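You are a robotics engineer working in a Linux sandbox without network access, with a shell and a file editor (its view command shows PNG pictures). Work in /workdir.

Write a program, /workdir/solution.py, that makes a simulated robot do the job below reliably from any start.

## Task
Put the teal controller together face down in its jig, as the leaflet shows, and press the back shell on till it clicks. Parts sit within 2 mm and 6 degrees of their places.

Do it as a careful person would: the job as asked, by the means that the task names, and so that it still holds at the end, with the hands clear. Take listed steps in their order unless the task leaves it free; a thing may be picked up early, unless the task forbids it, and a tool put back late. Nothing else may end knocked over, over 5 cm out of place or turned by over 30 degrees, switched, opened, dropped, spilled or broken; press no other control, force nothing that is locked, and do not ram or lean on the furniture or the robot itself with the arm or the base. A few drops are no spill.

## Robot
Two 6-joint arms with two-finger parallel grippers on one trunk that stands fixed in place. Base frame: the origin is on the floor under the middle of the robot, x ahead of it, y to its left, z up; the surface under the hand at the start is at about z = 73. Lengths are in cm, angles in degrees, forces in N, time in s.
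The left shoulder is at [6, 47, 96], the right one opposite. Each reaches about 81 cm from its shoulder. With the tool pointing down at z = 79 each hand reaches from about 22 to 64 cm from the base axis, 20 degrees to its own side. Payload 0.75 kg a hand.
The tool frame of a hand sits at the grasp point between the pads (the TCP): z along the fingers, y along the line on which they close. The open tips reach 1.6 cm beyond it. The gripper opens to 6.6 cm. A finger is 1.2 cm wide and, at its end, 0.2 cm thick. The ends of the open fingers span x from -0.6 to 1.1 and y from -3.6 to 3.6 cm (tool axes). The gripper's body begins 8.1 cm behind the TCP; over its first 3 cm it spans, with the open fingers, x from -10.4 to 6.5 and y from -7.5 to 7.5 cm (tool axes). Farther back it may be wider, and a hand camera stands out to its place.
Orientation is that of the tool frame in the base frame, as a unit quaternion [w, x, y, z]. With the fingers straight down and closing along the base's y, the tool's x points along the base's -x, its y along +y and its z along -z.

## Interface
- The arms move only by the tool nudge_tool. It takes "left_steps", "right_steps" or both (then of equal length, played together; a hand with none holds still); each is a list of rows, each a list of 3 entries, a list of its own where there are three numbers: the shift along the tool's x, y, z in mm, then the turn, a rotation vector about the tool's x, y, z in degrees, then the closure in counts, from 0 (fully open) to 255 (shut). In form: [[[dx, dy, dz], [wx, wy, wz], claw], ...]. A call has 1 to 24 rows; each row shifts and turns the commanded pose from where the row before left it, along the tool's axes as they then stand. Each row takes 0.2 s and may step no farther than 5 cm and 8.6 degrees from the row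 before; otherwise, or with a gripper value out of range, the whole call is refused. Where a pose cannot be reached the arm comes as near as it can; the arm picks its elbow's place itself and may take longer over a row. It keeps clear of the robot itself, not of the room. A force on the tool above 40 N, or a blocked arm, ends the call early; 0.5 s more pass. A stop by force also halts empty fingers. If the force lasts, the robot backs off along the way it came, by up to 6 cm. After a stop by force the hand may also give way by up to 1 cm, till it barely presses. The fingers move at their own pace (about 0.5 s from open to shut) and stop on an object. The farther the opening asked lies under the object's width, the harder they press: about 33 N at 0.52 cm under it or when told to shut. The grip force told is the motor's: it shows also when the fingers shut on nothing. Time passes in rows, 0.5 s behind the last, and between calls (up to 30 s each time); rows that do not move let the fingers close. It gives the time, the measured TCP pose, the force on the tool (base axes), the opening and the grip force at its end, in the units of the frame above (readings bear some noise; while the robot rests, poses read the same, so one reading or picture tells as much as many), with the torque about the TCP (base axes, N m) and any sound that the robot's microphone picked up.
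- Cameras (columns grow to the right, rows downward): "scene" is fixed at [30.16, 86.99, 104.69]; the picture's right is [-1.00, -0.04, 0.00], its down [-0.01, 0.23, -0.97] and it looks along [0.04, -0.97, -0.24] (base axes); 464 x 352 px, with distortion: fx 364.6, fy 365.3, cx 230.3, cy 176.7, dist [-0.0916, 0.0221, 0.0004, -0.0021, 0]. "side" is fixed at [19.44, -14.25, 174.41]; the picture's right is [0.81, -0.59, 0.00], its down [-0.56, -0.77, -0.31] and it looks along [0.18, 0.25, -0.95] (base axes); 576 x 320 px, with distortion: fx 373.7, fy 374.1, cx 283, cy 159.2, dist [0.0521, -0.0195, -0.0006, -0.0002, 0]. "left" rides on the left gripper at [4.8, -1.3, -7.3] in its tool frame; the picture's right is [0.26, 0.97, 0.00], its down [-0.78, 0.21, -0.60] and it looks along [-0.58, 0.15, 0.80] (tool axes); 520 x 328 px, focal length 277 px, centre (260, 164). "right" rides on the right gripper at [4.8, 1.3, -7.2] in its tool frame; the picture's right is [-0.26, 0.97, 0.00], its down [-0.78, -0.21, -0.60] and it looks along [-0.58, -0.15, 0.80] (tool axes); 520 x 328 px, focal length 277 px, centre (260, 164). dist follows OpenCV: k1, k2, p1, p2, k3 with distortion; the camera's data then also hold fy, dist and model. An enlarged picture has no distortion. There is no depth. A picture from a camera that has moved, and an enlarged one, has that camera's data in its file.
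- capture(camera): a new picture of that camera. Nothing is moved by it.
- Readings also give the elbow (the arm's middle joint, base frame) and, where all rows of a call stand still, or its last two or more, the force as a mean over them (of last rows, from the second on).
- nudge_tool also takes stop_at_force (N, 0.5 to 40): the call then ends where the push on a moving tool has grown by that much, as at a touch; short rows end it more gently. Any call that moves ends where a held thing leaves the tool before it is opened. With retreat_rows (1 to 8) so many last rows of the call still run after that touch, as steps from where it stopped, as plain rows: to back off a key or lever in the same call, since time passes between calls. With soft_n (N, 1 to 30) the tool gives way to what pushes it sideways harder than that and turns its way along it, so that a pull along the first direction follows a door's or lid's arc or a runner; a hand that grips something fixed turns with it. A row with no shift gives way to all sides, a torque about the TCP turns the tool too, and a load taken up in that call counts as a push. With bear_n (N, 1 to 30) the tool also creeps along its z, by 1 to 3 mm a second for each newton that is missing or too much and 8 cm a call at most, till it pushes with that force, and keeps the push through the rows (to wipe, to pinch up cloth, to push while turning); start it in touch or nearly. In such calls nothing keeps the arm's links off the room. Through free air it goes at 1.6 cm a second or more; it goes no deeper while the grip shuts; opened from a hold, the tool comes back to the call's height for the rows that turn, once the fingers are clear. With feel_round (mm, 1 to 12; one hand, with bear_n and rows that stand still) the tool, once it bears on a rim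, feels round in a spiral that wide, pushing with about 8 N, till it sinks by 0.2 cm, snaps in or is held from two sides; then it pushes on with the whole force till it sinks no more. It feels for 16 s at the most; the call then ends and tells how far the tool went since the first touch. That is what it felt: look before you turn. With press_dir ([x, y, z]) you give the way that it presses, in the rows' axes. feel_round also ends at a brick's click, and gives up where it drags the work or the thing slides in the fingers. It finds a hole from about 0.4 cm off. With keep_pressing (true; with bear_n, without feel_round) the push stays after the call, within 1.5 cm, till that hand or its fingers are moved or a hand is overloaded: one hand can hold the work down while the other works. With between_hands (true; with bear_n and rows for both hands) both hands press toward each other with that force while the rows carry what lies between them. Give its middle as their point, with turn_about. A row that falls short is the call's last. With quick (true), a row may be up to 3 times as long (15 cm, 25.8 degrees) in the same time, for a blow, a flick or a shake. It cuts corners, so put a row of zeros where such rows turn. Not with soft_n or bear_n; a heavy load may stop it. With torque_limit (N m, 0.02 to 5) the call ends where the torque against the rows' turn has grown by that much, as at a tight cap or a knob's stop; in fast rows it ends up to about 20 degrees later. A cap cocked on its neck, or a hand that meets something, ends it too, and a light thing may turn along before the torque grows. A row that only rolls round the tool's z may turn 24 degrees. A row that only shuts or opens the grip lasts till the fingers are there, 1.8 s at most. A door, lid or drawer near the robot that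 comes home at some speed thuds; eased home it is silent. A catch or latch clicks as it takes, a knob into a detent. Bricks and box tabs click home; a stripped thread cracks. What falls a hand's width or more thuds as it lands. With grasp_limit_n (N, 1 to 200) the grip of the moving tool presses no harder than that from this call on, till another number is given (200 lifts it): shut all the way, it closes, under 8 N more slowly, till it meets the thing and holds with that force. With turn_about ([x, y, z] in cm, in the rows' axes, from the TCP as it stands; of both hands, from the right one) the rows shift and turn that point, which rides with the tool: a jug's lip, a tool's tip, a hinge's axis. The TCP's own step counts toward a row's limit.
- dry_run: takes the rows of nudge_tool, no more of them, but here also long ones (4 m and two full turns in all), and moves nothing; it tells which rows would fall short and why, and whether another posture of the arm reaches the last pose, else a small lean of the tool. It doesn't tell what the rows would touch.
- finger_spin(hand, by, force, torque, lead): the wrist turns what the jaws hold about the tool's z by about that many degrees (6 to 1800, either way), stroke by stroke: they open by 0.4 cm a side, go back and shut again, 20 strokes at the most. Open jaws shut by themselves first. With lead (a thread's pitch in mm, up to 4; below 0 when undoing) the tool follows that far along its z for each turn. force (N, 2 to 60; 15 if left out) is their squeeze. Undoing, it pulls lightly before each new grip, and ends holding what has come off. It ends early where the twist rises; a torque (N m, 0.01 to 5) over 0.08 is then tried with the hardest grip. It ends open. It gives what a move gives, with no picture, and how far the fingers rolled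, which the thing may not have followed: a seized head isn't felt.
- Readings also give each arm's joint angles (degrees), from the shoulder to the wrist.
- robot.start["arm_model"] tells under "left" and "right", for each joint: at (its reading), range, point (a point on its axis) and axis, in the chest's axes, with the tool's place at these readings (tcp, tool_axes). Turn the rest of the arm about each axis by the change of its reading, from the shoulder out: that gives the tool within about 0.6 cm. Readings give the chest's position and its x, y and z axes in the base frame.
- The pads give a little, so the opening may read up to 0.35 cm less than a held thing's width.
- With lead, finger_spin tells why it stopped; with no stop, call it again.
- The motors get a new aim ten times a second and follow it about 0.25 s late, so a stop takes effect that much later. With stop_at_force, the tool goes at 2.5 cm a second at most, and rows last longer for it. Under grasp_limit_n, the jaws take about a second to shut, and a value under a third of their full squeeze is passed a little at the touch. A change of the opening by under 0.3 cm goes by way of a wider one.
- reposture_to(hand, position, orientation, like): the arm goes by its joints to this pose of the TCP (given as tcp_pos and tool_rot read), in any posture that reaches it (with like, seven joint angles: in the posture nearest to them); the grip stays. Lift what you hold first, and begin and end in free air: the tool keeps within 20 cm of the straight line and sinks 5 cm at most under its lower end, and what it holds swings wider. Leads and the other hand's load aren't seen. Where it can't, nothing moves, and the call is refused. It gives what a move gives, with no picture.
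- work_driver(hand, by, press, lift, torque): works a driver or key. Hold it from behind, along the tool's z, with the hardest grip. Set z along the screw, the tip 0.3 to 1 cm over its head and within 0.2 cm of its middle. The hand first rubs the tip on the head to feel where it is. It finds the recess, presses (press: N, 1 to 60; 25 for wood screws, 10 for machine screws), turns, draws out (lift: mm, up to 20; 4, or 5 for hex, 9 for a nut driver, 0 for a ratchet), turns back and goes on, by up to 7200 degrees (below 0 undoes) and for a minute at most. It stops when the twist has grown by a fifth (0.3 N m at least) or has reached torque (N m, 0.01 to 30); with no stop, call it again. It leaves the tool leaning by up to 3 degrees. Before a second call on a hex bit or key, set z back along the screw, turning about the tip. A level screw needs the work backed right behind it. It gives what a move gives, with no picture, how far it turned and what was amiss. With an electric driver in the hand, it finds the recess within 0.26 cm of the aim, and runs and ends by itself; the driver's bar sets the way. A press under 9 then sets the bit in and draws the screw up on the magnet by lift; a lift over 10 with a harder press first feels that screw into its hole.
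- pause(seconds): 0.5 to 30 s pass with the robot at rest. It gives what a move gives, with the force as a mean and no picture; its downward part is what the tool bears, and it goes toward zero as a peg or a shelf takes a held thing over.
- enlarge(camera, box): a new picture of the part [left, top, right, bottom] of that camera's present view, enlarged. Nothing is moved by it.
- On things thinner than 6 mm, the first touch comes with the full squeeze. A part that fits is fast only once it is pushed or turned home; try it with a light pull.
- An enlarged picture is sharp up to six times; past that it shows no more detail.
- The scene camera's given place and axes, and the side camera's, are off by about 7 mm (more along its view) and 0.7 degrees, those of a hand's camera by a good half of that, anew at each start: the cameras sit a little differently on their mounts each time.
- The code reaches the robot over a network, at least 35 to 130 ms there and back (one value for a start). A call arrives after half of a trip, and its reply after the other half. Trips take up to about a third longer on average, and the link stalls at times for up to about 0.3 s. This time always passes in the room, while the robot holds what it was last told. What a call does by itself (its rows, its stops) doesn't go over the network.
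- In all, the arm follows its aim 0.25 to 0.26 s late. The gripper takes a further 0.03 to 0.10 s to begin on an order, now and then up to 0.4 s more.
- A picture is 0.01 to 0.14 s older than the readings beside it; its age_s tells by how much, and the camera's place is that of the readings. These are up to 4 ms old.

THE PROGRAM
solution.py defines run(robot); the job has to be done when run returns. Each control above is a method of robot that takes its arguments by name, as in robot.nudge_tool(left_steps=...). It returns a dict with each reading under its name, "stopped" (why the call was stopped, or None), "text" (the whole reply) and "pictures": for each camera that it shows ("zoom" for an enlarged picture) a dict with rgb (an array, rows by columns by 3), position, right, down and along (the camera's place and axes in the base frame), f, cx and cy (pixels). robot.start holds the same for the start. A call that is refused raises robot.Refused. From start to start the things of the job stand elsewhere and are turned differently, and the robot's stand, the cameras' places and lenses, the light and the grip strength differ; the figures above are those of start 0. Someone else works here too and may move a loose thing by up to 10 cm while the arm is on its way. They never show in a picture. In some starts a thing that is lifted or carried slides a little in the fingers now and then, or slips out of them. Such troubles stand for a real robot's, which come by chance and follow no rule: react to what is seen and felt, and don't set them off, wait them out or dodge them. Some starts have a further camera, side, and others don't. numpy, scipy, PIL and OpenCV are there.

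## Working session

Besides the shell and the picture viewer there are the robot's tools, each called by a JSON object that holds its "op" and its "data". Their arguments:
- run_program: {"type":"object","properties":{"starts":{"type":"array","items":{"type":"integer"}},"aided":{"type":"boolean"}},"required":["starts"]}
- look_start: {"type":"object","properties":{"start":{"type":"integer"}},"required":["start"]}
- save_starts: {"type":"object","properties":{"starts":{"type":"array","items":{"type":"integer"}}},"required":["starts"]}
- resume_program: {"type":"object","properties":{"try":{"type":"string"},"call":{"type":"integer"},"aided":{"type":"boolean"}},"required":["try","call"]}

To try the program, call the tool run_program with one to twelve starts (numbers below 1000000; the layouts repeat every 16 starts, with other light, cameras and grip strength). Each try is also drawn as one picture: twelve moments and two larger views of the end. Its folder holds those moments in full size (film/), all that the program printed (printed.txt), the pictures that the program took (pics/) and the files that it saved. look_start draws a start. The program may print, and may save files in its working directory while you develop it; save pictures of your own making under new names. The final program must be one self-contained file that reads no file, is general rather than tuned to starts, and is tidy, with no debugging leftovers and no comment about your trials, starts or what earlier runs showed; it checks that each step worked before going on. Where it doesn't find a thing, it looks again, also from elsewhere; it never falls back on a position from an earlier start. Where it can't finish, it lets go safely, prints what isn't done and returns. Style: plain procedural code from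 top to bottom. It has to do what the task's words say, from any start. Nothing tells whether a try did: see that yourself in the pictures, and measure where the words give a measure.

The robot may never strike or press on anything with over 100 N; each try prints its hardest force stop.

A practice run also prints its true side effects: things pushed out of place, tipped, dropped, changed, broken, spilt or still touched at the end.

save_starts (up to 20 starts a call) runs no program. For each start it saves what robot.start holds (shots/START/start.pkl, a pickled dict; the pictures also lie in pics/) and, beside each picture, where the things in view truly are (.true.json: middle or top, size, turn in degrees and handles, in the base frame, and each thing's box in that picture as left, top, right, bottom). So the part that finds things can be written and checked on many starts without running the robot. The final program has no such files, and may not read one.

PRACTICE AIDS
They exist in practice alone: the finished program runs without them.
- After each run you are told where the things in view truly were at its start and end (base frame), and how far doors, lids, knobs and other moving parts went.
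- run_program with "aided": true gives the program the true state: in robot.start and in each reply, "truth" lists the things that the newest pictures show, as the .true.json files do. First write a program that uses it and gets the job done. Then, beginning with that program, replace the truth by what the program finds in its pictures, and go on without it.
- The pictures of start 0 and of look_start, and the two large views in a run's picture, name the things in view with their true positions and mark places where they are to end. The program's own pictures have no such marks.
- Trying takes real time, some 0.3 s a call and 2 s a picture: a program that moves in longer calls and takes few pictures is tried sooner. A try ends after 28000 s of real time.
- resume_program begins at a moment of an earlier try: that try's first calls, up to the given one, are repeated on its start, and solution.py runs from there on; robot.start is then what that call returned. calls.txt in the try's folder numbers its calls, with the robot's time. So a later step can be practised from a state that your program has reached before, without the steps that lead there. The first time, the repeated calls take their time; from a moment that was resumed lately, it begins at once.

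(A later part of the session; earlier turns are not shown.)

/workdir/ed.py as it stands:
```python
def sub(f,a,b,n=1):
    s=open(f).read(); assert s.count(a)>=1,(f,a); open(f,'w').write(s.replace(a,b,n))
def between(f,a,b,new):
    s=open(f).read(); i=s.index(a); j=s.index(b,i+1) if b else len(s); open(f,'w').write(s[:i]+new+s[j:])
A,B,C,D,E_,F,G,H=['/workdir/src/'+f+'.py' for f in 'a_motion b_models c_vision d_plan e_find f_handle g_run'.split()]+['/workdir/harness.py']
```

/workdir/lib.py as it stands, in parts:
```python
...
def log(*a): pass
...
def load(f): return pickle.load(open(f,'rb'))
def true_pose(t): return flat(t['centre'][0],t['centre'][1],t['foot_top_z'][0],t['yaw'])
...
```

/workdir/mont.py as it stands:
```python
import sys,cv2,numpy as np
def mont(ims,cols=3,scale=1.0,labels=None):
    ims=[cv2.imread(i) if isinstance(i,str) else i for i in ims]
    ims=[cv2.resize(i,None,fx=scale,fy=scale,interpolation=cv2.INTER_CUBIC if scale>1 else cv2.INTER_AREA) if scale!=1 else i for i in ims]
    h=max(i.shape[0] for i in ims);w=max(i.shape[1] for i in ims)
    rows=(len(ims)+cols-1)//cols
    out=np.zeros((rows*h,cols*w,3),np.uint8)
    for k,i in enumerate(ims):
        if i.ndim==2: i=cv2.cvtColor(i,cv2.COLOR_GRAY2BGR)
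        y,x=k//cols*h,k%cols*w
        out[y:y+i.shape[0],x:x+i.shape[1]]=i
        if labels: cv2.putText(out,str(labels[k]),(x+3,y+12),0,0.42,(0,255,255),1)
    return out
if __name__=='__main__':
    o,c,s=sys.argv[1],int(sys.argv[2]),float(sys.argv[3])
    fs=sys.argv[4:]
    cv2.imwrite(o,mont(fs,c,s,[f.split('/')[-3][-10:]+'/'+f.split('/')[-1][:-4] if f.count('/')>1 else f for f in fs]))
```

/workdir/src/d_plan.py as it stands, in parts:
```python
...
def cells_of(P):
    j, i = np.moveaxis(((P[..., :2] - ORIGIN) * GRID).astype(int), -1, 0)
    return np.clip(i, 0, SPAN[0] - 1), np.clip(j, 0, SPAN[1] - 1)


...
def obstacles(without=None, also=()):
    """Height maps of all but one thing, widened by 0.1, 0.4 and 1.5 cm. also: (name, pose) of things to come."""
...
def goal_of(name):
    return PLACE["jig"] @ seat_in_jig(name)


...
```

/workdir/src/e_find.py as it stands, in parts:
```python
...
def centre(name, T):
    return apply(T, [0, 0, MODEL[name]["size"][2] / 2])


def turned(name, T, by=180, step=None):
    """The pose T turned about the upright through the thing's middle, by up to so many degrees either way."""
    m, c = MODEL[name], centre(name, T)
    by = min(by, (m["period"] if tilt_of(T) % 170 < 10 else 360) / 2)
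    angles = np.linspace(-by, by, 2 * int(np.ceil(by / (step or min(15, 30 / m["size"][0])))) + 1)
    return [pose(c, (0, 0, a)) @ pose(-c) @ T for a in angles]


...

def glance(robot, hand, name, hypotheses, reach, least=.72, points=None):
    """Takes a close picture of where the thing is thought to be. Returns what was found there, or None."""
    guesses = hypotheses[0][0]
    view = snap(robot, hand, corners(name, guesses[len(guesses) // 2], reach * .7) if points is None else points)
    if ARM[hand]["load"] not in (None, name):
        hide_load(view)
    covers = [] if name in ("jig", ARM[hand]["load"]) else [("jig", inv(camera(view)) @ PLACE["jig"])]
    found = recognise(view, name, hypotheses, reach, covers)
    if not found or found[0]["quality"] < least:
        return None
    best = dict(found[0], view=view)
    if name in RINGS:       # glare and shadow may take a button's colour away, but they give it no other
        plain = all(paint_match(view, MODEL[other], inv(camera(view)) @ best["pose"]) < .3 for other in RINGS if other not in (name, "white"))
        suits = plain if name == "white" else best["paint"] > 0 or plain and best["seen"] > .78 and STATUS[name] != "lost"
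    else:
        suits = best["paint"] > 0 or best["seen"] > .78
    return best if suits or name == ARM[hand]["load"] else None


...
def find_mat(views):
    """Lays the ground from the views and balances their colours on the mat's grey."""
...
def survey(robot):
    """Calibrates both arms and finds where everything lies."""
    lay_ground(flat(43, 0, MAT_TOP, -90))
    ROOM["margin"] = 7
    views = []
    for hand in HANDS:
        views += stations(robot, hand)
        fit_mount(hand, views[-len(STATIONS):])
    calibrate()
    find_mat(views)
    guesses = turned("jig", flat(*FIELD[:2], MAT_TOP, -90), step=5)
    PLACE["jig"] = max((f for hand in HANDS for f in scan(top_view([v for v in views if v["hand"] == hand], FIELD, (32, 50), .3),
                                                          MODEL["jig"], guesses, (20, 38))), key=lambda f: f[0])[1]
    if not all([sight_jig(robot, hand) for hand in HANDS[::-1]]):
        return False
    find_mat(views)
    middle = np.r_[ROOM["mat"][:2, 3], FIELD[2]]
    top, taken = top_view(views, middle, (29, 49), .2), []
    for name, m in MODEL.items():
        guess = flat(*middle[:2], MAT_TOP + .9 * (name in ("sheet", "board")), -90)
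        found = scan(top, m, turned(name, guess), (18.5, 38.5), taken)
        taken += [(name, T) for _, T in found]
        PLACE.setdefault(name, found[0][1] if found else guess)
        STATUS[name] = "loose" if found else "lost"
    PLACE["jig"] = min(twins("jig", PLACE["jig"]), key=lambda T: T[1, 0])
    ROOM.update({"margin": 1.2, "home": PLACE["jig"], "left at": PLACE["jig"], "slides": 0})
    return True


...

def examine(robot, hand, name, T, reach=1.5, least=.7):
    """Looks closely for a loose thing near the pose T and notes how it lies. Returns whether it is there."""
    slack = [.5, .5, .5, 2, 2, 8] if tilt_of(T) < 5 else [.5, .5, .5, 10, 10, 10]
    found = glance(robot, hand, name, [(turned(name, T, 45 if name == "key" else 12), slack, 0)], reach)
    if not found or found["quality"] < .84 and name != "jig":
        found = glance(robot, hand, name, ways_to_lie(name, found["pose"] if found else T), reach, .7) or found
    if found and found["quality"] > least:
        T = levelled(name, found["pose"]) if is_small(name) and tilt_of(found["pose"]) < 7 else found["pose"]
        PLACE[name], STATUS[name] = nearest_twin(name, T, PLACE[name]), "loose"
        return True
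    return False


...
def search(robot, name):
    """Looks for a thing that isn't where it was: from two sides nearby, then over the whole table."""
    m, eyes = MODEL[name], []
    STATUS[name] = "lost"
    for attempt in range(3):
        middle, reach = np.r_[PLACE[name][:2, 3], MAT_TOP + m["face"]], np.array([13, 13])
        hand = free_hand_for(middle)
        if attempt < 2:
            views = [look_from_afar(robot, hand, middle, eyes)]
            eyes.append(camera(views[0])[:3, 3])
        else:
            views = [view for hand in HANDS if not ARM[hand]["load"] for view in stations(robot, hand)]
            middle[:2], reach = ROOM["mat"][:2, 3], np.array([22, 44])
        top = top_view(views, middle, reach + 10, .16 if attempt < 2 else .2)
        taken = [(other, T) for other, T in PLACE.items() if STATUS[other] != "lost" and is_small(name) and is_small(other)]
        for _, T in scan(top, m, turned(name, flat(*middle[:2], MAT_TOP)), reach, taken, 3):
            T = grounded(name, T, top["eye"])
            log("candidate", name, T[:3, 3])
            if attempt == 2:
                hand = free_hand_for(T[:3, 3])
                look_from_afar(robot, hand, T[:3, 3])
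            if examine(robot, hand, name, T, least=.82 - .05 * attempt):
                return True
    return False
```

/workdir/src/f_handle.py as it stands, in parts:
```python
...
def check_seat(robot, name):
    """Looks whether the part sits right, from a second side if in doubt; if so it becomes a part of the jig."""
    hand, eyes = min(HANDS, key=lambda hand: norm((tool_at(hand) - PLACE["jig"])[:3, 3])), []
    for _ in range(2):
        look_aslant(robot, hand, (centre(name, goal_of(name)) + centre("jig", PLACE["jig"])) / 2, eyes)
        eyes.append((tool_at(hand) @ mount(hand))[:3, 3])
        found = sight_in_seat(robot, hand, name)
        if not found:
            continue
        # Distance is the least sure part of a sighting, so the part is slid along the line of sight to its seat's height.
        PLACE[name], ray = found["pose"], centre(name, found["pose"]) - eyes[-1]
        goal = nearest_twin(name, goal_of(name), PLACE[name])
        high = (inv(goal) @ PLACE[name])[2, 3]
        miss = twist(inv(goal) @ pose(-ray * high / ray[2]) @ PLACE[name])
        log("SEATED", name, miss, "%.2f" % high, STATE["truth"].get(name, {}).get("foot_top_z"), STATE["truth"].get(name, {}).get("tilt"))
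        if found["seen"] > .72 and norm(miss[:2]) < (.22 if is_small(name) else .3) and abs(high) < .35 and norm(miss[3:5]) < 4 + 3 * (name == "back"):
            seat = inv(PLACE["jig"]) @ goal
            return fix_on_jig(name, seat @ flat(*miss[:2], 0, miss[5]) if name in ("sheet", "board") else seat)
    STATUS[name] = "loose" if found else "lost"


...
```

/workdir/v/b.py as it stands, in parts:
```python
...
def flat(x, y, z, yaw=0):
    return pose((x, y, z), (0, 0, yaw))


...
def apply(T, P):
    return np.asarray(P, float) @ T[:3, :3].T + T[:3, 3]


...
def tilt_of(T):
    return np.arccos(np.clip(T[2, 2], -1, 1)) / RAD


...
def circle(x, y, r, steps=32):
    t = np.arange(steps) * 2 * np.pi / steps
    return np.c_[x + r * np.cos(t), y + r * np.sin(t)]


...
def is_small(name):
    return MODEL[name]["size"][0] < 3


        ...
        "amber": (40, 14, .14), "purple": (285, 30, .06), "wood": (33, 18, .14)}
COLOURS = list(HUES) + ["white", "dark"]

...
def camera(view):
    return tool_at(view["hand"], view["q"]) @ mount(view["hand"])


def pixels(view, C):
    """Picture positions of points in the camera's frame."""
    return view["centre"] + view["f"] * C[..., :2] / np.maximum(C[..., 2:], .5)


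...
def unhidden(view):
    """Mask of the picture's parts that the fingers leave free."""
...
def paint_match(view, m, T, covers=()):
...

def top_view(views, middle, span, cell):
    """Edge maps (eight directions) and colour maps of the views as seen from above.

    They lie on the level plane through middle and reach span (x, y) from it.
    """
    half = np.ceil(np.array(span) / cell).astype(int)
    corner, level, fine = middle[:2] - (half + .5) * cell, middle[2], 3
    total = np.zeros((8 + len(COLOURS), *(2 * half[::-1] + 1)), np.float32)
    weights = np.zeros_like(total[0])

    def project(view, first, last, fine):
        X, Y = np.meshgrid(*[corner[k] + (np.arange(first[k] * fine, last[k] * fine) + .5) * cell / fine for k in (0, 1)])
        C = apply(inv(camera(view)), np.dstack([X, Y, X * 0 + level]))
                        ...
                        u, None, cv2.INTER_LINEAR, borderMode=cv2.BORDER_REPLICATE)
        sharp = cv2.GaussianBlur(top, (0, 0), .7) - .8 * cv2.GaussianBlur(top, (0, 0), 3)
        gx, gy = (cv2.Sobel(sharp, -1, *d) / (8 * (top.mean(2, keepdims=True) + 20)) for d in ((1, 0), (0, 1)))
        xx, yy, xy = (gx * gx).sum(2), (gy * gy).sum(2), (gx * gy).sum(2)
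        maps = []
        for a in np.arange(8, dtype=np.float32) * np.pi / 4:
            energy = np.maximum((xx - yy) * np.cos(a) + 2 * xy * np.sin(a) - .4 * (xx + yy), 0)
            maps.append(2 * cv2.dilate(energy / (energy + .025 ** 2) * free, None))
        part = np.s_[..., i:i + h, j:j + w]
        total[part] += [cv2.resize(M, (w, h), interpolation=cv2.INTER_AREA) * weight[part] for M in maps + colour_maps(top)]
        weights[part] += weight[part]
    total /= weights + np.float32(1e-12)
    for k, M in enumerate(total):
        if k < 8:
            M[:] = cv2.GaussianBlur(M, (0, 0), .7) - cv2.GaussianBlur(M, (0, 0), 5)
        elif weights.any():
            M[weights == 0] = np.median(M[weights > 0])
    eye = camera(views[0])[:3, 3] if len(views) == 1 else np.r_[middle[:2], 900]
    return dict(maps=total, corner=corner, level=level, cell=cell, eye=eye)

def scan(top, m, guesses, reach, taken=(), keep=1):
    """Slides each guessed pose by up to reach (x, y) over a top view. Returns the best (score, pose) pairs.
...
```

```bash
cd /workdir && cat > t40.py <<'E'
from lib import *
def setup(d):
    S=load(d+'/survey.pkl')
    for h in HANDS: ARM[h]=dict(cal=S['cal'][h],shifts=[],focal=276.7,balance=np.ones(3,'f4'),load=None)
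    views=S['views']
    for v in views: v['image']=v['image'].astype('f4'); v['free']=unhidden(v)
    find_mat(views); find_mat(views)
    return S,views
if __name__=='__main__':
  for d in sys.argv[1:]:
    if not os.path.exists(d+'/survey.pkl'): continue
    t0=time.time()
    S,views=setup(d)
    middle = np.r_[ROOM["mat"][:2, 3], FIELD[2]]
    top=top_view(views, middle, (29, 49), .2)
    tr=S['truth']
    taken=[(n,true_pose(tr[n])) for n in ('jig','front','board','sheet','back')]
    out=d[5:]
    for name in ('battery','motor','white','key'):
        m=MODEL[name]
        guess = flat(*middle[:2], MAT_TOP, -90)
        f=scan(top,m,turned(name,guess),(18.5,38.5),taken,keep=6)
        out+='\n  %-8s'%name+' '.join('%.2f%s'%(s,'*' if norm(T[:2,3]-tr[name]['centre'][:2])<1.6 else '(%.0f,%.0f)'%tuple(T[:2,3])) for s,T in f)
    print(out,'%.0fs'%(time.time()-t0))
E
python3 t40.py runs/046_start135 runs/046_start128 runs/046_start131 runs/032_start55
```

```text
046_start135
  battery 0.97* 0.53(45,-42) 0.46(28,-32) 0.46(28,24) 0.44(28,-15) 0.43(57,-46)
  motor   0.67(43,-42) 0.61(43,-41) 0.58(41,2) 0.58(39,1) 0.58(45,-42) 0.56*
  white   0.80* 0.77(29,-31) 0.70(28,-32) 0.60(28,-10) 0.60(28,-7) 0.59(40,1)
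  key     1.02* 0.41(28,5) 0.41(28,-45) 0.41(28,-4) 0.39(28,-31) 0.39(42,-40) 4s
046_start128
  battery 0.88* 0.55(47,-26) 0.51(28,39) 0.51(29,-31) 0.50(30,7) 0.49(28,-2)
  motor   0.98* 0.71(49,-28) 0.66(42,-19) 0.63(48,-28) 0.61(35,37) 0.61(47,-27)
  white   1.23* 0.77(43,-21) 0.68(29,5) 0.68(29,8) 0.65(35,35) 0.61(36,-4)
  key     0.94* 0.41(27,-30) 0.41(29,-2) 0.39(26,-28) 0.39(48,-29) 0.35(29,-12) 4s
046_start131
  battery 0.81* 0.50(31,-8) 0.47(36,-14) 0.47(63,8) 0.46(63,9) 0.46(63,-8)
  motor   0.96* 0.62(37,8) 0.61(60,-7) 0.59(38,-15) 0.58(36,8) 0.57(37,5)
  white   1.18* 0.73(36,-14) 0.67(37,-14) 0.63(37,7) 0.61(36,22) 0.57(34,-10)
  key     0.84* 0.33(37,-14) 0.31(62,29) 0.30(33,29) 0.28(39,29) 0.28(60,-6) 4s
032_start55
  battery 0.92* 0.50(45,-43) 0.47(28,24) 0.46(28,-32) 0.42(62,-32) 0.41(58,24)
  motor   0.72* 0.62(43,-42) 0.59(41,2) 0.57(43,-41) 0.56(40,2) 0.55(45,-42)
  white   0.78* 0.77(29,-32) 0.64(27,-32) 0.57(41,1) 0.55(28,-15) 0.54(29,-7)
  key     1.00* 0.43(31,-13) 0.37(29,24) 0.37(28,-32) 0.34(28,-46) 0.34(39,-10) 3s
```

```bash
cd /workdir && grep -v '^   #' runs/046_start135/log.txt | grep -B2 -A1 "SEATED white" | tail -5 | cut -c1-200; python3 - <<'E'
import glob,re,numpy as np
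def vec(s): return [np.array(x.replace(',',' ').split(),float) for x in re.findall(r'\[([^\]]*)\]',s)]
R={}
for d in sorted(glob.glob('/workdir/runs/04*/log.txt')+glob.glob('/workdir/runs/032*/log.txt')):
    if '135' in d: continue
    L=[l for l in open(d) if not l.startswith('   #')]
    for i,l in enumerate(L):
        if 'SEATED' in l and i+1<len(L) and 'CHECKPOINT done' in L[i+1]:
            w=L[i-1].split(); R.setdefault(l.split()[3],[]).append((float(w[w.index('seen')+1]),float(w[w.index('paint')+1]),float(w[w.index('share')+1])))
for k,v in R.items():
    v=np.array(v); print(k,len(v),'seen',np.percentile(v[:,0],[0,5,25,50]).round(2),'paint',np.percentile(v[:,1],[0,5,25,50]).round(2),'share',np.percentile(v[:,2],[0,5,25,50]).round(2))
E
python3 mont.py v/a.png 3 1 runs/046_start135/o/{054,069,077,074,084,086}.jpg
```

```text
--
 598.3 c342 see#93 under [-0.01  0.04  0.01  0.16 -0.2   0.16] seen 0.81 share 0.99
 598.3 c343 see#94 white r r0.4 q 0.76 seen 0.73 paint 0.26 share 0.44 next 0.74 [48.29 -7.21 74.01] yaw -89.4 tilt 1.4 err [18.81  5.6 ] yaw 0.0 tilt(true) 0 z 0.41 0.6s
 598.3 c343 SEATED white [-0.12  0.05  0.   -1.37 -0.16  0.88] -0.32 [73.6, 74.8] 0
 598.3 c343 CHECKPOINT done white
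front 42 seen [0.81 0.82 0.83 0.84] paint [0.87 0.88 0.94 1.  ] share [0.95 0.98 1.   1.  ]
key 41 seen [0.82 0.83 0.84 0.84] paint [0.5  0.76 0.98 1.  ] share [0.48 0.67 0.7  0.74]
purple 39 seen [0.77 0.8  0.82 0.83] paint [0.02 0.4  1.   1.  ] share [0.45 0.6  0.68 0.7 ]
orange 39 seen [0.78 0.79 0.82 0.83] paint [1. 1. 1. 1.] share [0.67 0.68 0.68 0.69]
white 39 seen [0.79 0.8  0.82 0.83] paint [1. 1. 1. 1.] share [0.63 0.69 0.69 0.7 ]
yellow 38 seen [0.76 0.79 0.81 0.83] paint [0.58 0.8  1.   1.  ] share [0.47 0.66 0.69 0.7 ]
sheet 38 seen [0.85 0.86 0.86 0.86] paint [1. 1. 1. 1.] share [0.97 0.97 0.98 0.98]
board 37 seen [0.81 0.83 0.84 0.85] paint [0.72 0.9  0.99 1.  ] share [0.97 0.97 0.97 0.98]
battery 36 seen [0.78 0.8  0.83 0.84] paint [0.78 1.   1.   1.  ] share [0.86 0.86 0.87 0.88]
motor 36 seen [0.77 0.78 0.8  0.81] paint [0.89 0.92 1.   1.  ] share [0.85 0.86 0.88 0.92]
back 36 seen [0.72 0.73 0.77 0.79] paint [1. 1. 1. 1.] share [0.89 0.93 1.   1.  ]
```

View /workdir/v/a.png

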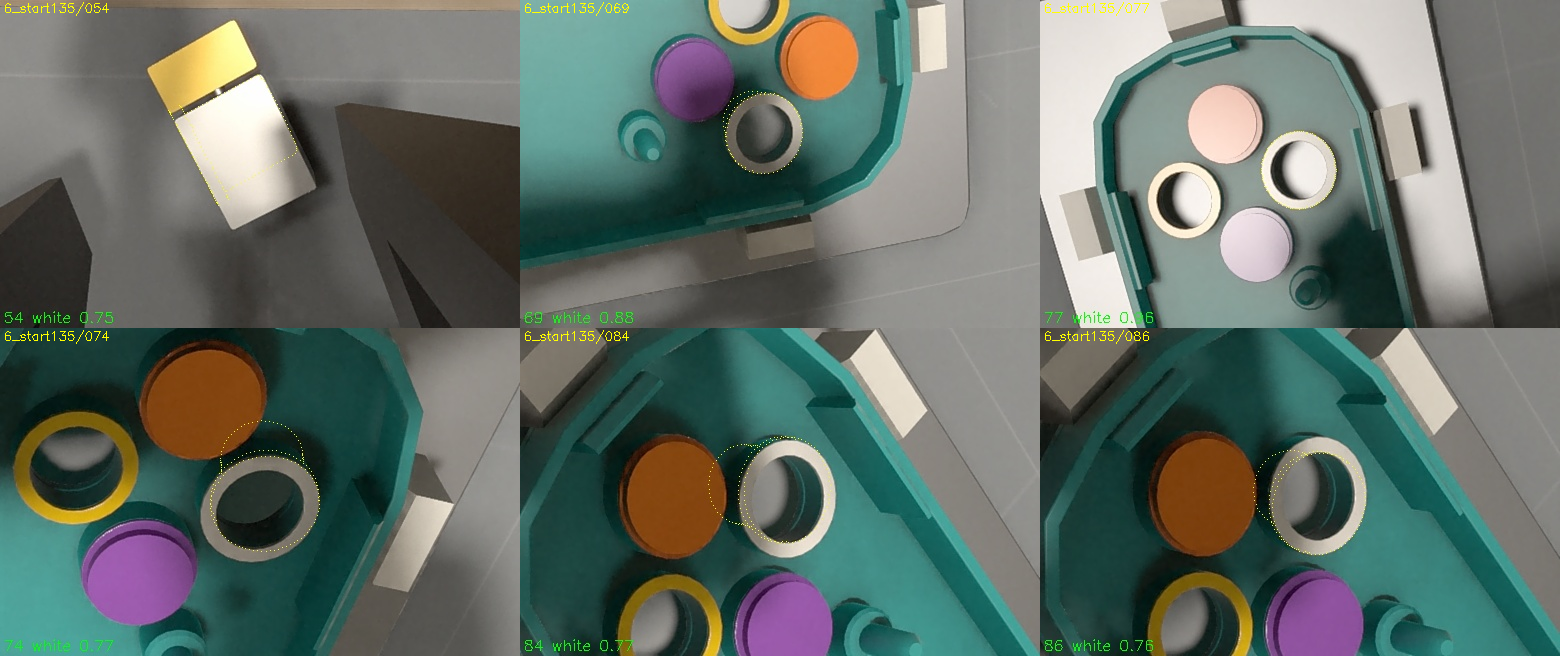

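```bash
cd /workdir && cat > t41.py <<'E'
from lib import *
HOLE=dict(edges=rim(circle(0,0,.52),1.2),drums=())
out=[];fl=[]
for f in sorted(glob.glob('runs/04[456]*/o/*.pkl')):
    if not os.path.exists(f[:-3]+'jpg'): continue
    d=load(f)
    if 'name' not in d or not d['found'] or d['name'] not in MODEL or not is_small(d['name']): continue
    x=d['found'][0]
    if x['quality']<.68: continue
    name=d['name']; v=d['view']
    held=d['held'][v['hand']][0]==name
    t=d['truth']
    true=t and norm(centre(name,x['pose'])[:2]-t['centre'][:2])<1.8
    if not held and t:
        fl.append((name,bool(true),apply(x['pose'],MODEL[name]['skin'])[:,2].min()-t['foot_top_z'][0],x['quality'],tilt_of(x['pose']),f))
    if name not in RINGS: continue
    for h in HANDS:
        ARM.setdefault(h,{})['cal']=d['cal'][h]
    v['image']=v['image'].astype('f4'); v['free']=unhidden(v)
    T=inv(camera(v))@x['pose']
    if T[:3,2]@T[:3,3]<-.5*norm(T[:3,3]):
        out.append((fit(v,HOLE,T,[.05]*6,.06)[1],bool(true or held),x['quality'],f))
a=np.array([o[0] for o in out if o[1]]); print(len(a),np.percentile(a,[50,90,99,100]))
print('true high',[(round(o[0],2),round(o[2],2),o[3][5:]) for o in sorted(out)[::-1] if o[1]][:8])
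print('false',[(round(float(o[0]),2),round(float(o[2]),2),o[3][9:]) for o in out if not o[1]])
a=np.array([o[2] for o in fl if o[1]]); print('float',len(a),np.percentile(a,[1,50,90,99,100]))
for o in sorted(fl,key=lambda o:-o[2])[:25]: print(o[0],o[1],'%.2f q %.2f tilt %.0f'%o[2:5],o[5][5:])
print('low q true')
for o in sorted(fl,key=lambda o:o[3]):
    if o[1] and o[3]<.8: print(o[0],o[1],'%.2f q %.2f tilt %.0f'%o[2:5],o[5][5:])
E
time python3 t41.py
```

```text
669 [0.37 0.48 0.51 0.53]
true high [(np.float64(0.53), np.float64(0.94), '045_start91/o/055.pkl'), (np.float64(0.52), np.float64(0.93), '046_start90/o/075.pkl'), (np.float64(0.52), np.float64(0.86), '046_start90/o/077.pkl'), (np.float64(0.52), np.float64(0.88), '044_start75/o/046.pkl'), (np.float64(0.51), np.float64(0.96), '045_start93/o/083.pkl'), (np.float64(0.51), np.float64(0.83), '046_start138/o/107.pkl'), (np.float64(0.51), np.float64(0.9), '046_start90/o/081.pkl'), (np.float64(0.51), np.float64(0.76), '045_start82/o/090.pkl')]
false [(0.44, 0.69, 'start135/o/065.pkl'), (0.83, 0.88, 'start135/o/069.pkl'), (0.85, 0.95, 'start135/o/070.pkl'), (0.72, 0.84, 'start135/o/071.pkl'), (0.64, 0.7, 'start135/o/072.pkl'), (0.64, 0.77, 'start135/o/074.pkl'), (0.85, 0.96, 'start135/o/077.pkl'), (0.51, 0.95, 'start135/o/078.pkl'), (0.48, 0.83, 'start135/o/079.pkl'), (0.52, 0.69, 'start135/o/082.pkl'), (0.55, 0.77, 'start135/o/084.pkl'), (0.63, 0.76, 'start135/o/086.pkl'), (0.55, 0.73, 'start135/o/088.pkl'), (0.82, 0.94, 'start135/o/089.pkl'), (0.49, 0.95, 'start135/o/090.pkl'), (0.48, 0.95, 'start135/o/091.pkl'), (0.74, 0.91, 'start135/o/092.pkl'), (0.55, 0.76, 'start135/o/094.pkl')]
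float 799 [-0.3   0.01  0.15  0.62  1.5 ]
white False 2.79 q 0.94 tilt 2 046_start135/o/089.pkl
white False 2.78 q 0.96 tilt 3 046_start135/o/077.pkl
white False 2.68 q 0.88 tilt 3 046_start135/o/069.pkl
white False 2.67 q 0.73 tilt 77 046_start135/o/058.pkl
white False 2.59 q 0.73 tilt 77 046_start135/o/060.pkl
white False 1.94 q 0.95 tilt 6 046_start135/o/070.pkl
white False 1.93 q 0.74 tilt 68 046_start135/o/064.pkl
white False 1.88 q 0.76 tilt 68 046_start135/o/066.pkl
white False 1.86 q 0.95 tilt 4 046_start135/o/090.pkl
white False 1.85 q 0.95 tilt 4 046_start135/o/091.pkl
white False 1.79 q 0.83 tilt 6 046_start135/o/079.pkl
white False 1.78 q 0.95 tilt 5 046_start135/o/078.pkl
white False 1.70 q 0.75 tilt 81 046_start135/o/054.pkl
purple True 1.50 q 0.86 tilt 6 046_start90/o/077.pkl
white False 1.21 q 0.69 tilt 14 046_start135/o/082.pkl
white False 1.17 q 0.90 tilt 177 046_start135/o/080.pkl
purple True 1.09 q 0.90 tilt 20 046_start90/o/080.pkl
white False 1.08 q 0.73 tilt 16 046_start135/o/088.pkl
white False 1.02 q 0.69 tilt 4 046_start135/o/065.pkl
purple True 0.99 q 0.91 tilt 10 046_start90/o/072.pkl
purple True 0.96 q 0.93 tilt 6 046_start90/o/075.pkl
purple True 0.87 q 0.83 tilt 8 046_start90/o/074.pkl
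purple True 0.86 q 0.90 tilt 21 046_start90/o/081.pkl
purple True 0.86 q 0.84 tilt 9 046_start90/o/073.pkl
purple True 0.75 q 0.88 tilt 5 046_start90/o/076.pkl
low q true
yellow True 0.17 q 0.69 tilt 78 045_start82/o/088.pkl
motor True -0.56 q 0.70 tilt 22 046_start138/o/155.pkl
yellow True 0.35 q 0.71 tilt 104 045_start82/o/083.pkl
key True -0.05 q 0.73 tilt 1 046_start142/o/034.pkl
yellow True 0.07 q 0.73 tilt 97 045_start82/o/082.pkl
motor True -0.76 q 0.74 tilt 18 046_start138/o/154.pkl
white True -0.04 q 0.75 tilt 2 045_start81/o/052.pkl
key True -0.02 q 0.75 tilt 1 046_start67/o/046.pkl
yellow True 0.13 q 0.76 tilt 78 046_start130/o/096.pkl
motor True 0.46 q 0.76 tilt 6 045_start94/o/123.pkl
key True -0.02 q 0.76 tilt 0 046_start67/o/047.pkl
motor True 0.00 q 0.76 tilt 9 046_start142/o/113.pkl
key True 0.16 q 0.77 tilt 29 045_start99/o/036.pkl
key True -0.02 q 0.77 tilt 1 046_start142/o/031.pkl
yellow True 0.13 q 0.77 tilt 79 046_start130/o/098.pkl
key True -0.08 q 0.77 tilt 1 046_start128/o/023.pkl
key True 0.15 q 0.77 tilt 29 045_start99/o/034.pkl
yellow True 0.14 q 0.77 tilt 78 045_start82/o/087.pkl
yellow True 0.11 q 0.77 tilt 75 046_start130/o/105.pkl
key True 0.03 q 0.77 tilt 2 046_start130/o/033.pkl
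yellow True -0.21 q 0.78 tilt 79 046_start138/o/104.pkl
yellow True -0.15 q 0.78 tilt 79 046_start138/o/105.pkl
white True -0.04 q 0.78 tilt 2 045_start81/o/053.pkl
key True -0.02 q 0.78 tilt 0 046_start67/o/048.pkl
motor True -0.67 q 0.78 tilt 17 046_start138/o/156.pkl
yellow True 0.05 q 0.78 tilt 79 046_start130/o/095.pkl
key True -0.09 q 0.78 tilt 0 046_start128/o/022.pkl
key True 0.18 q 0.78 tilt 29 045_start99/o/035.pkl
key True 0.00 q 0.79 tilt 1 046_start130/o/036.pkl
key True -0.05 q 0.79 tilt 2 046_start130/o/034.pkl
key True -0.03 q 0.79 tilt 1 045_start94/o/028.pkl
yellow True 0.13 q 0.79 tilt 78 045_start82/o/086.pkl
key True -0.01 q 0.79 tilt 1 046_start67/o/045.pkl
yellow True 0.10 q 0.79 tilt 79 045_start82/o/085.pkl
key True -0.02 q 0.79 tilt 1 046_start142/o/032.pkl
key True -0.10 q 0.79 tilt 0 046_start142/o/027.pkl
key True 0.01 q 0.79 tilt 1 046_start130/o/035.pkl
key True -0.02 q 0.79 tilt 1 045_start94/o/029.pkl
key True -0.14 q 0.79 tilt 1 045_start82/o/029.pkl
key True 0.01 q 0.80 tilt 1 046_start139/o/029.pkl
real	0m20.687s
user	0m6.817s
sys	0m2.549s
```

```bash
cd /workdir && cat > t42.py <<'E'
from lib import *
def hollow(view,T,r=(.35,.6)):
    u = pixels(view, apply(T, at(np.r_[circle(0, 0, r[0]), circle(0, 0, r[1])], 1.2))).astype(np.float32)[None]
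    inner, outer = np.log(cv2.remap(view["image"], u, None, cv2.INTER_LINEAR) + 20).reshape(2, -1, 3)
    return np.percentile(norm(inner - outer, axis=1),[50,65])
out=[]
for f in sorted(glob.glob('runs/04[2456]*/o/*.pkl')):
    d=load(f)
    if 'name' not in d or not d['found'] or d['name'] not in RINGS: continue
    x=d['found'][0]
    if x['quality']<.68: continue
    name=d['name']; v=d['view']
    held=d['held'][v['hand']][0]==name
    t=d['truth']
    true=t and norm(centre(name,x['pose'])[:2]-t['centre'][:2])<1.8
    for h in HANDS:
        ARM.setdefault(h,{})['cal']=d['cal'][h]
    v['image']=v['image'].astype('f4')
    T=inv(camera(v))@x['pose']
    if T[:3,2]@T[:3,3]<-.5*norm(T[:3,3]):
        out.append((*hollow(v,T),bool(true or held),x['quality'],held,f))
for held in (0,1):
  a=np.array([o[:2] for o in out if o[2] and o[4]==held]); print(len(a),np.percentile(a,[50,90,99,100],axis=0).T)
  print('true high',*['%.2f %.2f q %.2f %s;'%(o[0],o[1],o[3],o[5][5:]) for o in sorted(out)[::-1] if o[2] and o[4]==held][:8])
print('false',*['%.2f %.2f q %.2f %s;'%(o[0],o[1],o[3],o[5][-7:]) for o in out if not o[2]])
E
time python3 t42.py
```

```text
518 [[0.05 0.11 0.35 0.7 ]
 [0.07 0.17 0.58 1.36]]
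true high 0.70 1.36 q 0.71 045_start82/o/083.pkl; 0.45 0.84 q 0.95 042_start78/o/047.pkl; 0.41 0.65 q 0.93 045_start99/o/068.pkl; 0.40 0.57 q 0.93 045_start95/o/051.pkl; 0.36 0.70 q 0.90 046_start90/o/080.pkl; 0.35 0.46 q 0.71 042_start74/o/122.pkl; 0.33 0.37 q 0.93 046_start137/o/036.pkl; 0.30 0.36 q 0.91 046_start137/o/037.pkl;
379 [[0.11 0.18 0.59 0.85]
 [0.15 0.34 1.   1.65]]
true high 0.85 1.47 q 0.90 044_start66/o/045.pkl; 0.72 1.33 q 0.91 045_start82/o/075.pkl; 0.68 1.65 q 0.91 042_start79/o/061.pkl; 0.61 0.81 q 0.84 045_start95/o/052.pkl; 0.59 0.92 q 0.90 042_start79/o/060.pkl; 0.58 0.88 q 0.91 042_start79/o/045.pkl; 0.41 0.75 q 0.91 045_start82/o/073.pkl; 0.38 0.67 q 0.85 044_start66/o/061.pkl;
false 0.03 0.04 q 0.69 065.pkl; 1.14 1.36 q 0.88 069.pkl; 0.68 0.92 q 0.95 070.pkl; 0.55 1.06 q 0.84 071.pkl; 0.71 1.04 q 0.70 072.pkl; 1.74 1.82 q 0.77 074.pkl; 0.27 0.88 q 0.96 077.pkl; 0.07 0.08 q 0.95 078.pkl; 0.08 0.15 q 0.83 079.pkl; 2.94 3.06 q 0.69 082.pkl; 0.82 1.50 q 0.77 084.pkl; 1.55 2.70 q 0.76 086.pkl; 3.01 3.07 q 0.73 088.pkl; 2.48 2.55 q 0.94 089.pkl; 0.10 0.12 q 0.95 090.pkl; 0.08 0.10 q 0.95 091.pkl; 0.32 0.68 q 0.91 092.pkl; 1.74 1.89 q 0.76 094.pkl;
real	0m8.438s
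user	0m1.986s
sys	0m1.084s
```

```bash
cd /workdir && cp -r src src_bak6 && python3 - <<'E'
from ed import *
sub(C,'''        part = np.s_[..., i:i + h, j:j + w]
''','''        part = np.s_[..., i:i + h, j:j + w]
        glare = cv2.resize((top.min(2) > GLARE).astype(np.float32), (w, h), interpolation=cv2.INTER_AREA)
        weight[part] *= 1 - GW * cv2.dilate(glare, np.ones((5, 5)))
''')
sub(C,'''COLOURS = list(HUES)''','''GLARE, GW = 225, .9
COLOURS = list(HUES)''')
E
cat > t43.py <<'E'
from t40 import *
import lib
for d in sys.argv[1:]:
    if not os.path.exists(d+'/survey.pkl'): continue
    S,views=setup(d); tr=S['truth']
    middle = np.r_[ROOM["mat"][:2, 3], FIELD[2]]
    for gl,gw in ((225,0),(225,.9),(200,.97)):
        lib.GLARE,lib.GW=gl,gw
        top=top_view(views, middle, (29, 49), .2)
        out='%-14s %d %.2f'%(d[5:],gl,gw)
        for name in ('motor','white'):
            taken=[(n,true_pose(tr[n])) for n in MODEL if n not in ('motor','white')]
            f=scan(top,MODEL[name],turned(name,flat(*middle[:2], MAT_TOP, -90)),(18.5,38.5),taken,keep=4)
            out+='  | %s '%name+' '.join('%.2f%s'%(s,'*' if norm(T[:2,3]-tr[name]['centre'][:2])<1.6 else '(%.0f,%.0f)'%tuple(T[:2,3])) for s,T in f)
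        print(out)
E
ls -d runs/*_start{7,23,39,55,71,135} 2>/dev/null; time python3 t43.py runs/046_start135 runs/032_start55 runs/046_start128
```

```text
runs/018_start7
runs/019_start7
runs/022_start7
runs/023_start7
runs/024_start7
runs/025_start7
runs/032_start55
runs/039_start55
runs/046_start135
046_start135   225 0.00  | motor 0.58(39,1) 0.58(45,-42) 0.56* 0.56(40,2)  | white 0.80* 0.77(29,-31) 0.70(28,-32) 0.60(28,-10)
046_start135   225 0.90  | motor 0.78* 0.58(39,1) 0.58(45,-42) 0.56(40,2)  | white 0.71(29,-31) 0.62* 0.62(28,-7) 0.61(28,-10)
046_start135   200 0.97  | motor 0.94* 0.58(39,1) 0.58(45,-42) 0.56(40,2)  | white 0.69(29,-31) 0.68* 0.67(28,-10) 0.66(28,-7)
032_start55    225 0.00  | motor 0.72* 0.55(45,-42) 0.55(39,1) 0.55(42,2)  | white 0.78* 0.77(29,-32) 0.64(27,-32) 0.55(28,-15)
032_start55    225 0.90  | motor 0.77* 0.55(45,-42) 0.55(39,1) 0.55(42,2)  | white 0.78* 0.70(29,-32) 0.55(28,-15) 0.54(29,-7)
032_start55    200 0.97  | motor 0.83* 0.55(45,-42) 0.55(39,1) 0.55(42,2)  | white 0.64(28,-32) 0.59* 0.55(28,-15) 0.54(29,-7)
046_start128   225 0.00  | motor 0.98* 0.66(42,-19) 0.65(49,-28) 0.61(35,37)  | white 1.23* 0.77(43,-21) 0.65(29,5) 0.61(29,9)
046_start128   225 0.90  | motor 0.98* 0.66(42,-19) 0.65(49,-28) 0.61(35,37)  | white 1.23* 0.77(43,-21) 0.65(29,5) 0.61(29,9)
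046_start128   200 0.97  | motor 0.98* 0.66(42,-19) 0.65(49,-28) 0.61(35,37)  | white 1.23* 0.77(43,-21) 0.65(29,5) 0.61(29,9)
real	0m33.399s
user	0m28.595s
sys	0m1.609s
```

```bash
cd /workdir && python3 - <<'E'
from ed import *
sub(C,'''        glare = cv2.resize((top.min(2) > GLARE).astype(np.float32), (w, h), interpolation=cv2.INTER_AREA)
        weight[part] *= 1 - GW * cv2.dilate(glare, np.ones((5, 5)))
''','''        glare = cv2.resize((top.min(2) > 225).astype(np.float32), (w, h), interpolation=cv2.INTER_AREA)
        weight[part] *= 1 - .9 * cv2.dilate(glare, np.ones((5, 5)))
''')
sub(C,'''GLARE, GW = 225, .9
''','')
sub(E_,'''    for name, m in MODEL.items():
        guess = flat(*middle[:2], MAT_TOP + .9 * (name in ("sheet", "board")), -90)
        found = scan(top, m, turned(name, guess), (18.5, 38.5), taken)
''','''    for name in sorted(MODEL, key=lambda name: name in ("motor", "white")):     # the least distinct last
        guess = flat(*middle[:2], MAT_TOP + .9 * (name in ("sheet", "board")), -90)
        found = scan(top, MODEL[name], turned(name, guess), (18.5, 38.5), taken)
''')
sub(E_,'''def glance(robot''','''def is_ring(view, T):
    """Whether what looks like a button at the pose T in the camera's frame has a hole, as an empty seat does."""
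    hole = dict(edges=rim(circle(0, 0, .52), 1.2), drums=())
    return T[:3, 2] @ T[:3, 3] < -.5 * norm(T[:3, 3]) and fit(view, hole, T, [.05] * 6, .06)[1] > .62


def glance(robot''')
sub(E_,'''        plain = all(paint_match(view, MODEL[other], inv(camera(view)) @ best["pose"]) < .3 for other in RINGS if other not in (name, "white"))
        suits = plain if name == "white" else best["paint"] > 0 or plain and best["seen"] > .78 and STATUS[name] != "lost"
''','''        T = inv(camera(view)) @ best["pose"]
        plain = all(paint_match(view, MODEL[other], T) < .3 for other in RINGS if other not in (name, "white"))
        suits = plain if name == "white" else best["paint"] > 0 or plain and best["seen"] > .78 and STATUS[name] != "lost"
        suits = suits and not is_ring(view, T)
''')
sub(E_,'''def examine(robot''','''def floats(name, found):
    """Whether a small thing would hang in the air where it seemed to be, so that a larger one was taken for it."""
    skin = apply(found["pose"], MODEL[name]["skin"])
    distance = norm((camera(found["view"]) - found["pose"])[:3, 3])
    return is_small(name) and (skin[:, 2] - obstacles(name)[1][cells_of(skin)]).min() > .4 + .045 * distance


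def examine(robot''')
sub(E_,'''    if found and found["quality"] > least:
''','''    if found and found["quality"] > least and not floats(name, found):
''')
sub(E_,'''        taken = [(other, T) for other, T in PLACE.items() if STATUS[other] != "lost" and is_small(name) and is_small(other)]
        for _, T in scan(top, m, turned(name, flat(*middle[:2], MAT_TOP)), reach, taken, 3):
''','''        known = {**{other: goal_of(other) for other in FITTED}, **PLACE}
        taken = [(other, T) for other, T in known.items() if STATUS[other] != "lost" and is_small(name) and (is_small(other) or attempt == 2)]
        for _, T in scan(top, m, turned(name, flat(*middle[:2], MAT_TOP)), reach, taken, 3 if attempt < 2 else 7):
''')
sub(F,'''        if found["seen"] > .72 and norm(miss[:2])''','''        if found["seen"] > (.75 if name in RINGS else .72) and norm(miss[:2])''')
E
cat > t44.py <<'E'
from t40 import *
for d in sys.argv[1:]:
    if not os.path.exists(d+'/survey.pkl'): continue
    try: S,views=setup(d)
    except Exception as e: continue
    tr=S['truth']
    if len(tr)<12: continue
    middle = np.r_[ROOM["mat"][:2, 3], FIELD[2]]
    top,taken=top_view(views, middle, (29, 49), .2),[]
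    out='%-14s'%d[5:]
    for name in sorted(MODEL, key=lambda name: name in ("motor", "white")):
        guess = flat(*middle[:2], MAT_TOP + .9 * (name in ("sheet", "board")), -90)
        if name=='jig': taken.append((name,true_pose(tr[name]))); continue
        f=scan(top,MODEL[name],turned(name,guess),(18.5,38.5),taken,keep=3)
        good=max([s for s,T in f if norm(T[:2,3]-tr[name]['centre'][:2])<1.8]+[0]); bad=max([s for s,T in f if norm(T[:2,3]-tr[name]['centre'][:2])>3.1]+[0])
        if good-bad<.15: out+='  %s %.2f/%.2f'%(name,good,bad)
        taken.append((name,f[0][1]))
    print(out,flush=True)
E
L=$(ls -d runs/046_* runs/045_* runs/032_* runs/044_* runs/041_*); A=$(echo "$L" | awk 'NR%2==0'); B=$(echo "$L" | awk 'NR%2==1'); export OMP_NUM_THREADS=1 OPENBLAS_NUM_THREADS=1; (python3 t44.py $A > v/a.txt & python3 t44.py $B > v/b.txt; wait); cat v/a.txt v/b.txt | awk 'NF>1'; cat v/a.txt v/b.txt | wc -l
```

```text
044_start66     yellow 0.73/0.96
044_start74     yellow 0.70/0.65
045_start93     yellow 1.06/0.96
046_start133    motor 0.83/0.71
045_start82     yellow 0.62/0.96
045_start86     motor 0.68/0.55
045_start90     yellow 0.65/0.70
045_start94     motor 0.68/0.60
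046_start130    yellow 0.68/0.83
046_start135    sheet 0.48/0.47  white 0.62/0.62
046_start138    yellow 0.71/0.63
046_start142    key 0.50/0.67  motor 0.00/0.59
046_start90     yellow 0.66/0.70
38
```

```bash
cd /workdir && cat > t45.py <<'E'
from t40 import *
R={}
for d in sys.argv[2:]:
    if not os.path.exists(d+'/survey.pkl'): continue
    try: S,views=setup(d)
    except Exception as e: continue
    tr=S['truth']
    if len(tr)<12: continue
    middle = np.r_[ROOM["mat"][:2, 3], FIELD[2]]
    top,taken=top_view(views, middle, (29, 49), .2),[('jig',true_pose(tr['jig']))]
    R[d]=r=dict(truth={n:tr[n]['centre'] for n in MODEL})
    for name in list(MODEL)[1:]:
        guess = flat(*middle[:2], MAT_TOP + .9 * (name in ("sheet", "board")), -90)
        r[name]=f=scan(top,MODEL[name],turned(name,guess),(18.5,38.5),taken,keep=2 if not is_small(name) else 12)
        if not is_small(name): taken.append((name,true_pose(tr[name])))
pickle.dump(R,open(sys.argv[1],'wb'))
E
L=$(ls -d runs/046_* runs/045_* runs/032_* runs/044_* runs/041_* runs/042_*); A=$(echo "$L" | awk 'NR%2==0'); B=$(echo "$L" | awk 'NR%2==1'); export OMP_NUM_THREADS=1 OPENBLAS_NUM_THREADS=1; (python3 t45.py v/a.pkl $A & python3 t45.py v/b.pkl $B; wait); cat > t46.py <<'E'
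from lib import *
R={**load('v/a.pkl'),**load('v/b.pkl')}
small=[n for n in MODEL if is_small(n)]
def inside(T,taken,m): return any((abs(apply(inv(U),T[:3,3])[:2])<MODEL[n]['size'][:2]+m).all() for n,U in taken)
for mode in ('old','greedy'):
  for m in (.3,1):
    print('==',mode,m)
    for d,r in sorted(R.items()):
        taken=[];left=list(small);out=''
        while left:
            c={n:[(s,T) for s,T in r[n] if not inside(T,taken,m)] or [(0,np.eye(4))] for n in left}
            n=left[0] if mode=='old' else max(left,key=lambda n:c[n][0][0])
            left.remove(n); taken.append((n,c[n][0][1])); t=r['truth'][n][:2]
            good=max([s for s,T in c[n] if norm(T[:2,3]-t)<1.8]+[0]); bad=max([(s,*T[:2,3].round()) for s,T in c[n] if norm(T[:2,3]-t)>3.1]+[(0,0,0)])
            if good-bad[0]<.08: out+='  %s %.2f/%.2f(%.0f,%.0f %s)'%(n,good,*bad,min(MODEL,key=lambda k:norm(np.array(r['truth'][k][:2])-bad[1:])))
        if out: print(d[5:],out)
for d,r in sorted(R.items()):
    for n in ('front','board','sheet','back'):
        t=r['truth'][n][:2]; good=max([s for s,T in r[n] if norm(T[:2,3]-t)<1.8]+[0]); bad=max([(s,*T[:2,3].round()) for s,T in r[n] if norm(T[:2,3]-t)>3.1]+[(0,0,0)])
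        if good-bad[0]<.2: print(d,n,good,bad)
E
python3 t46.py
```

```text
== old 0.3
045_start94   motor 0.68/0.60(50,22 yellow)
046_start135   white 0.62/0.62(28,-7 white)
== old 1
045_start94   motor 0.68/0.60(50,22 yellow)
046_start135   white 0.62/0.62(28,-7 white)
== greedy 0.3
042_start66   yellow 0.69/0.97(52,-44 motor)
044_start66   yellow 0.73/0.96(52,-44 motor)
045_start82   yellow 0.62/0.96(52,-44 motor)
045_start94   motor 0.68/0.60(50,22 yellow)
046_start130   yellow 0.68/0.83(52,-44 motor)
046_start135   white 0.62/0.62(28,-7 white)
== greedy 1
042_start66   yellow 0.69/0.97(52,-44 motor)  motor 0.00/0.00(0,0 yellow)
044_start66   yellow 0.73/0.96(52,-44 motor)  motor 0.00/0.00(0,0 yellow)
045_start82   yellow 0.62/0.96(52,-44 motor)  motor 0.00/0.53(34,-8 sheet)
046_start130   yellow 0.68/0.83(52,-44 motor)  motor 0.00/0.00(0,0 yellow)
046_start135   white 0.62/0.62(28,-7 white)
runs/046_start135 sheet 0.4828377366065979 (np.float64(0.4736347198486328), np.float64(29.0), np.float64(21.0))
```

```bash
cd /workdir && python3 - <<'E'
from ed import *
sub(C,'''def top_view(views, middle, span, cell):
    """Edge maps (eight directions) and colour maps of the views as seen from above.

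    They lie on the level plane through middle and reach span (x, y) from it.
''','''def top_view(views, middle, span, cell, shiny=False):
    """Edge maps (eight directions) and colour maps of the views as seen from above.

    They lie on the level plane through middle and reach span (x, y) from it. shiny: a view counts less where it glares.
''')
sub(C,'''(1 - .9 * cv2.dilate''' if False else '''1 - .9 * cv2.dilate(glare''','''1 - .9 * shiny * cv2.dilate(glare''')
sub(C,'''top.min(2) > 225''','''top.min(2) > 210''')
sub(E_,'''    top, taken = top_view(views, middle, (29, 49), .2), []
    for name in sorted(MODEL, key=lambda name: name in ("motor", "white")):     # the least distinct last
        guess = flat(*middle[:2], MAT_TOP + .9 * (name in ("sheet", "board")), -90)
        found = scan(top, MODEL[name], turned(name, guess), (18.5, 38.5), taken)
''','''    tops, taken = [top_view(views, middle, (29, 49), .2, shiny) for shiny in (False, True)], []
    for name, m in MODEL.items():
        guess = flat(*middle[:2], MAT_TOP + .9 * (name in ("sheet", "board")), -90)
        found = scan(tops[name == "motor"], m, turned(name, guess), (18.5, 38.5), taken)
''')
sub(E_,'''.16 if attempt < 2 else .2)''','''.16 if attempt < 2 else .2, name == "motor")''')
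E
cat > t47.py <<'E'
from t40 import *
for d in sys.argv[1:]:
    S,views=setup(d); tr=S['truth']
    middle = np.r_[ROOM["mat"][:2, 3], FIELD[2]]
    tops,taken=[top_view(views, middle, (29, 49), .2,s) for s in (False,True)],[]
    out='%-14s'%d[5:]
    for name in MODEL:
        guess = flat(*middle[:2], MAT_TOP + .9 * (name in ("sheet", "board")), -90)
        if name=='jig': taken.append((name,true_pose(tr[name]))); continue
        f=scan(tops[name=='motor'],MODEL[name],turned(name,guess),(18.5,38.5),taken,keep=3)
        good=max([s for s,T in f if norm(T[:2,3]-tr[name]['centre'][:2])<1.8]+[0]); bad=max([s for s,T in f if norm(T[:2,3]-tr[name]['centre'][:2])>3.1]+[0])
        if good-bad<.25: out+='  %s %.2f/%.2f'%(name,good,bad)
        taken.append((name,f[0][1]))
    print(out,flush=True)
E
export OMP_NUM_THREADS=1 OPENBLAS_NUM_THREADS=1; python3 t47.py runs/046_start135 runs/032_start55 runs/045_start94 & python3 t47.py runs/046_start142 runs/045_start86 runs/046_start133; wait
```

```text
046_start135    sheet 0.48/0.48  motor 0.78/0.58  white 0.80/0.60
046_start142    motor 0.68/0.59  white 0.77/0.58  key 0.50/0.37
032_start55     sheet 0.69/0.47  motor 0.77/0.59  white 0.78/0.57
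045_start86     motor 0.68/0.55
045_start94     battery 0.86/0.65  motor 0.68/0.60  white 0.86/0.65
046_start133    motor 0.83/0.71
```

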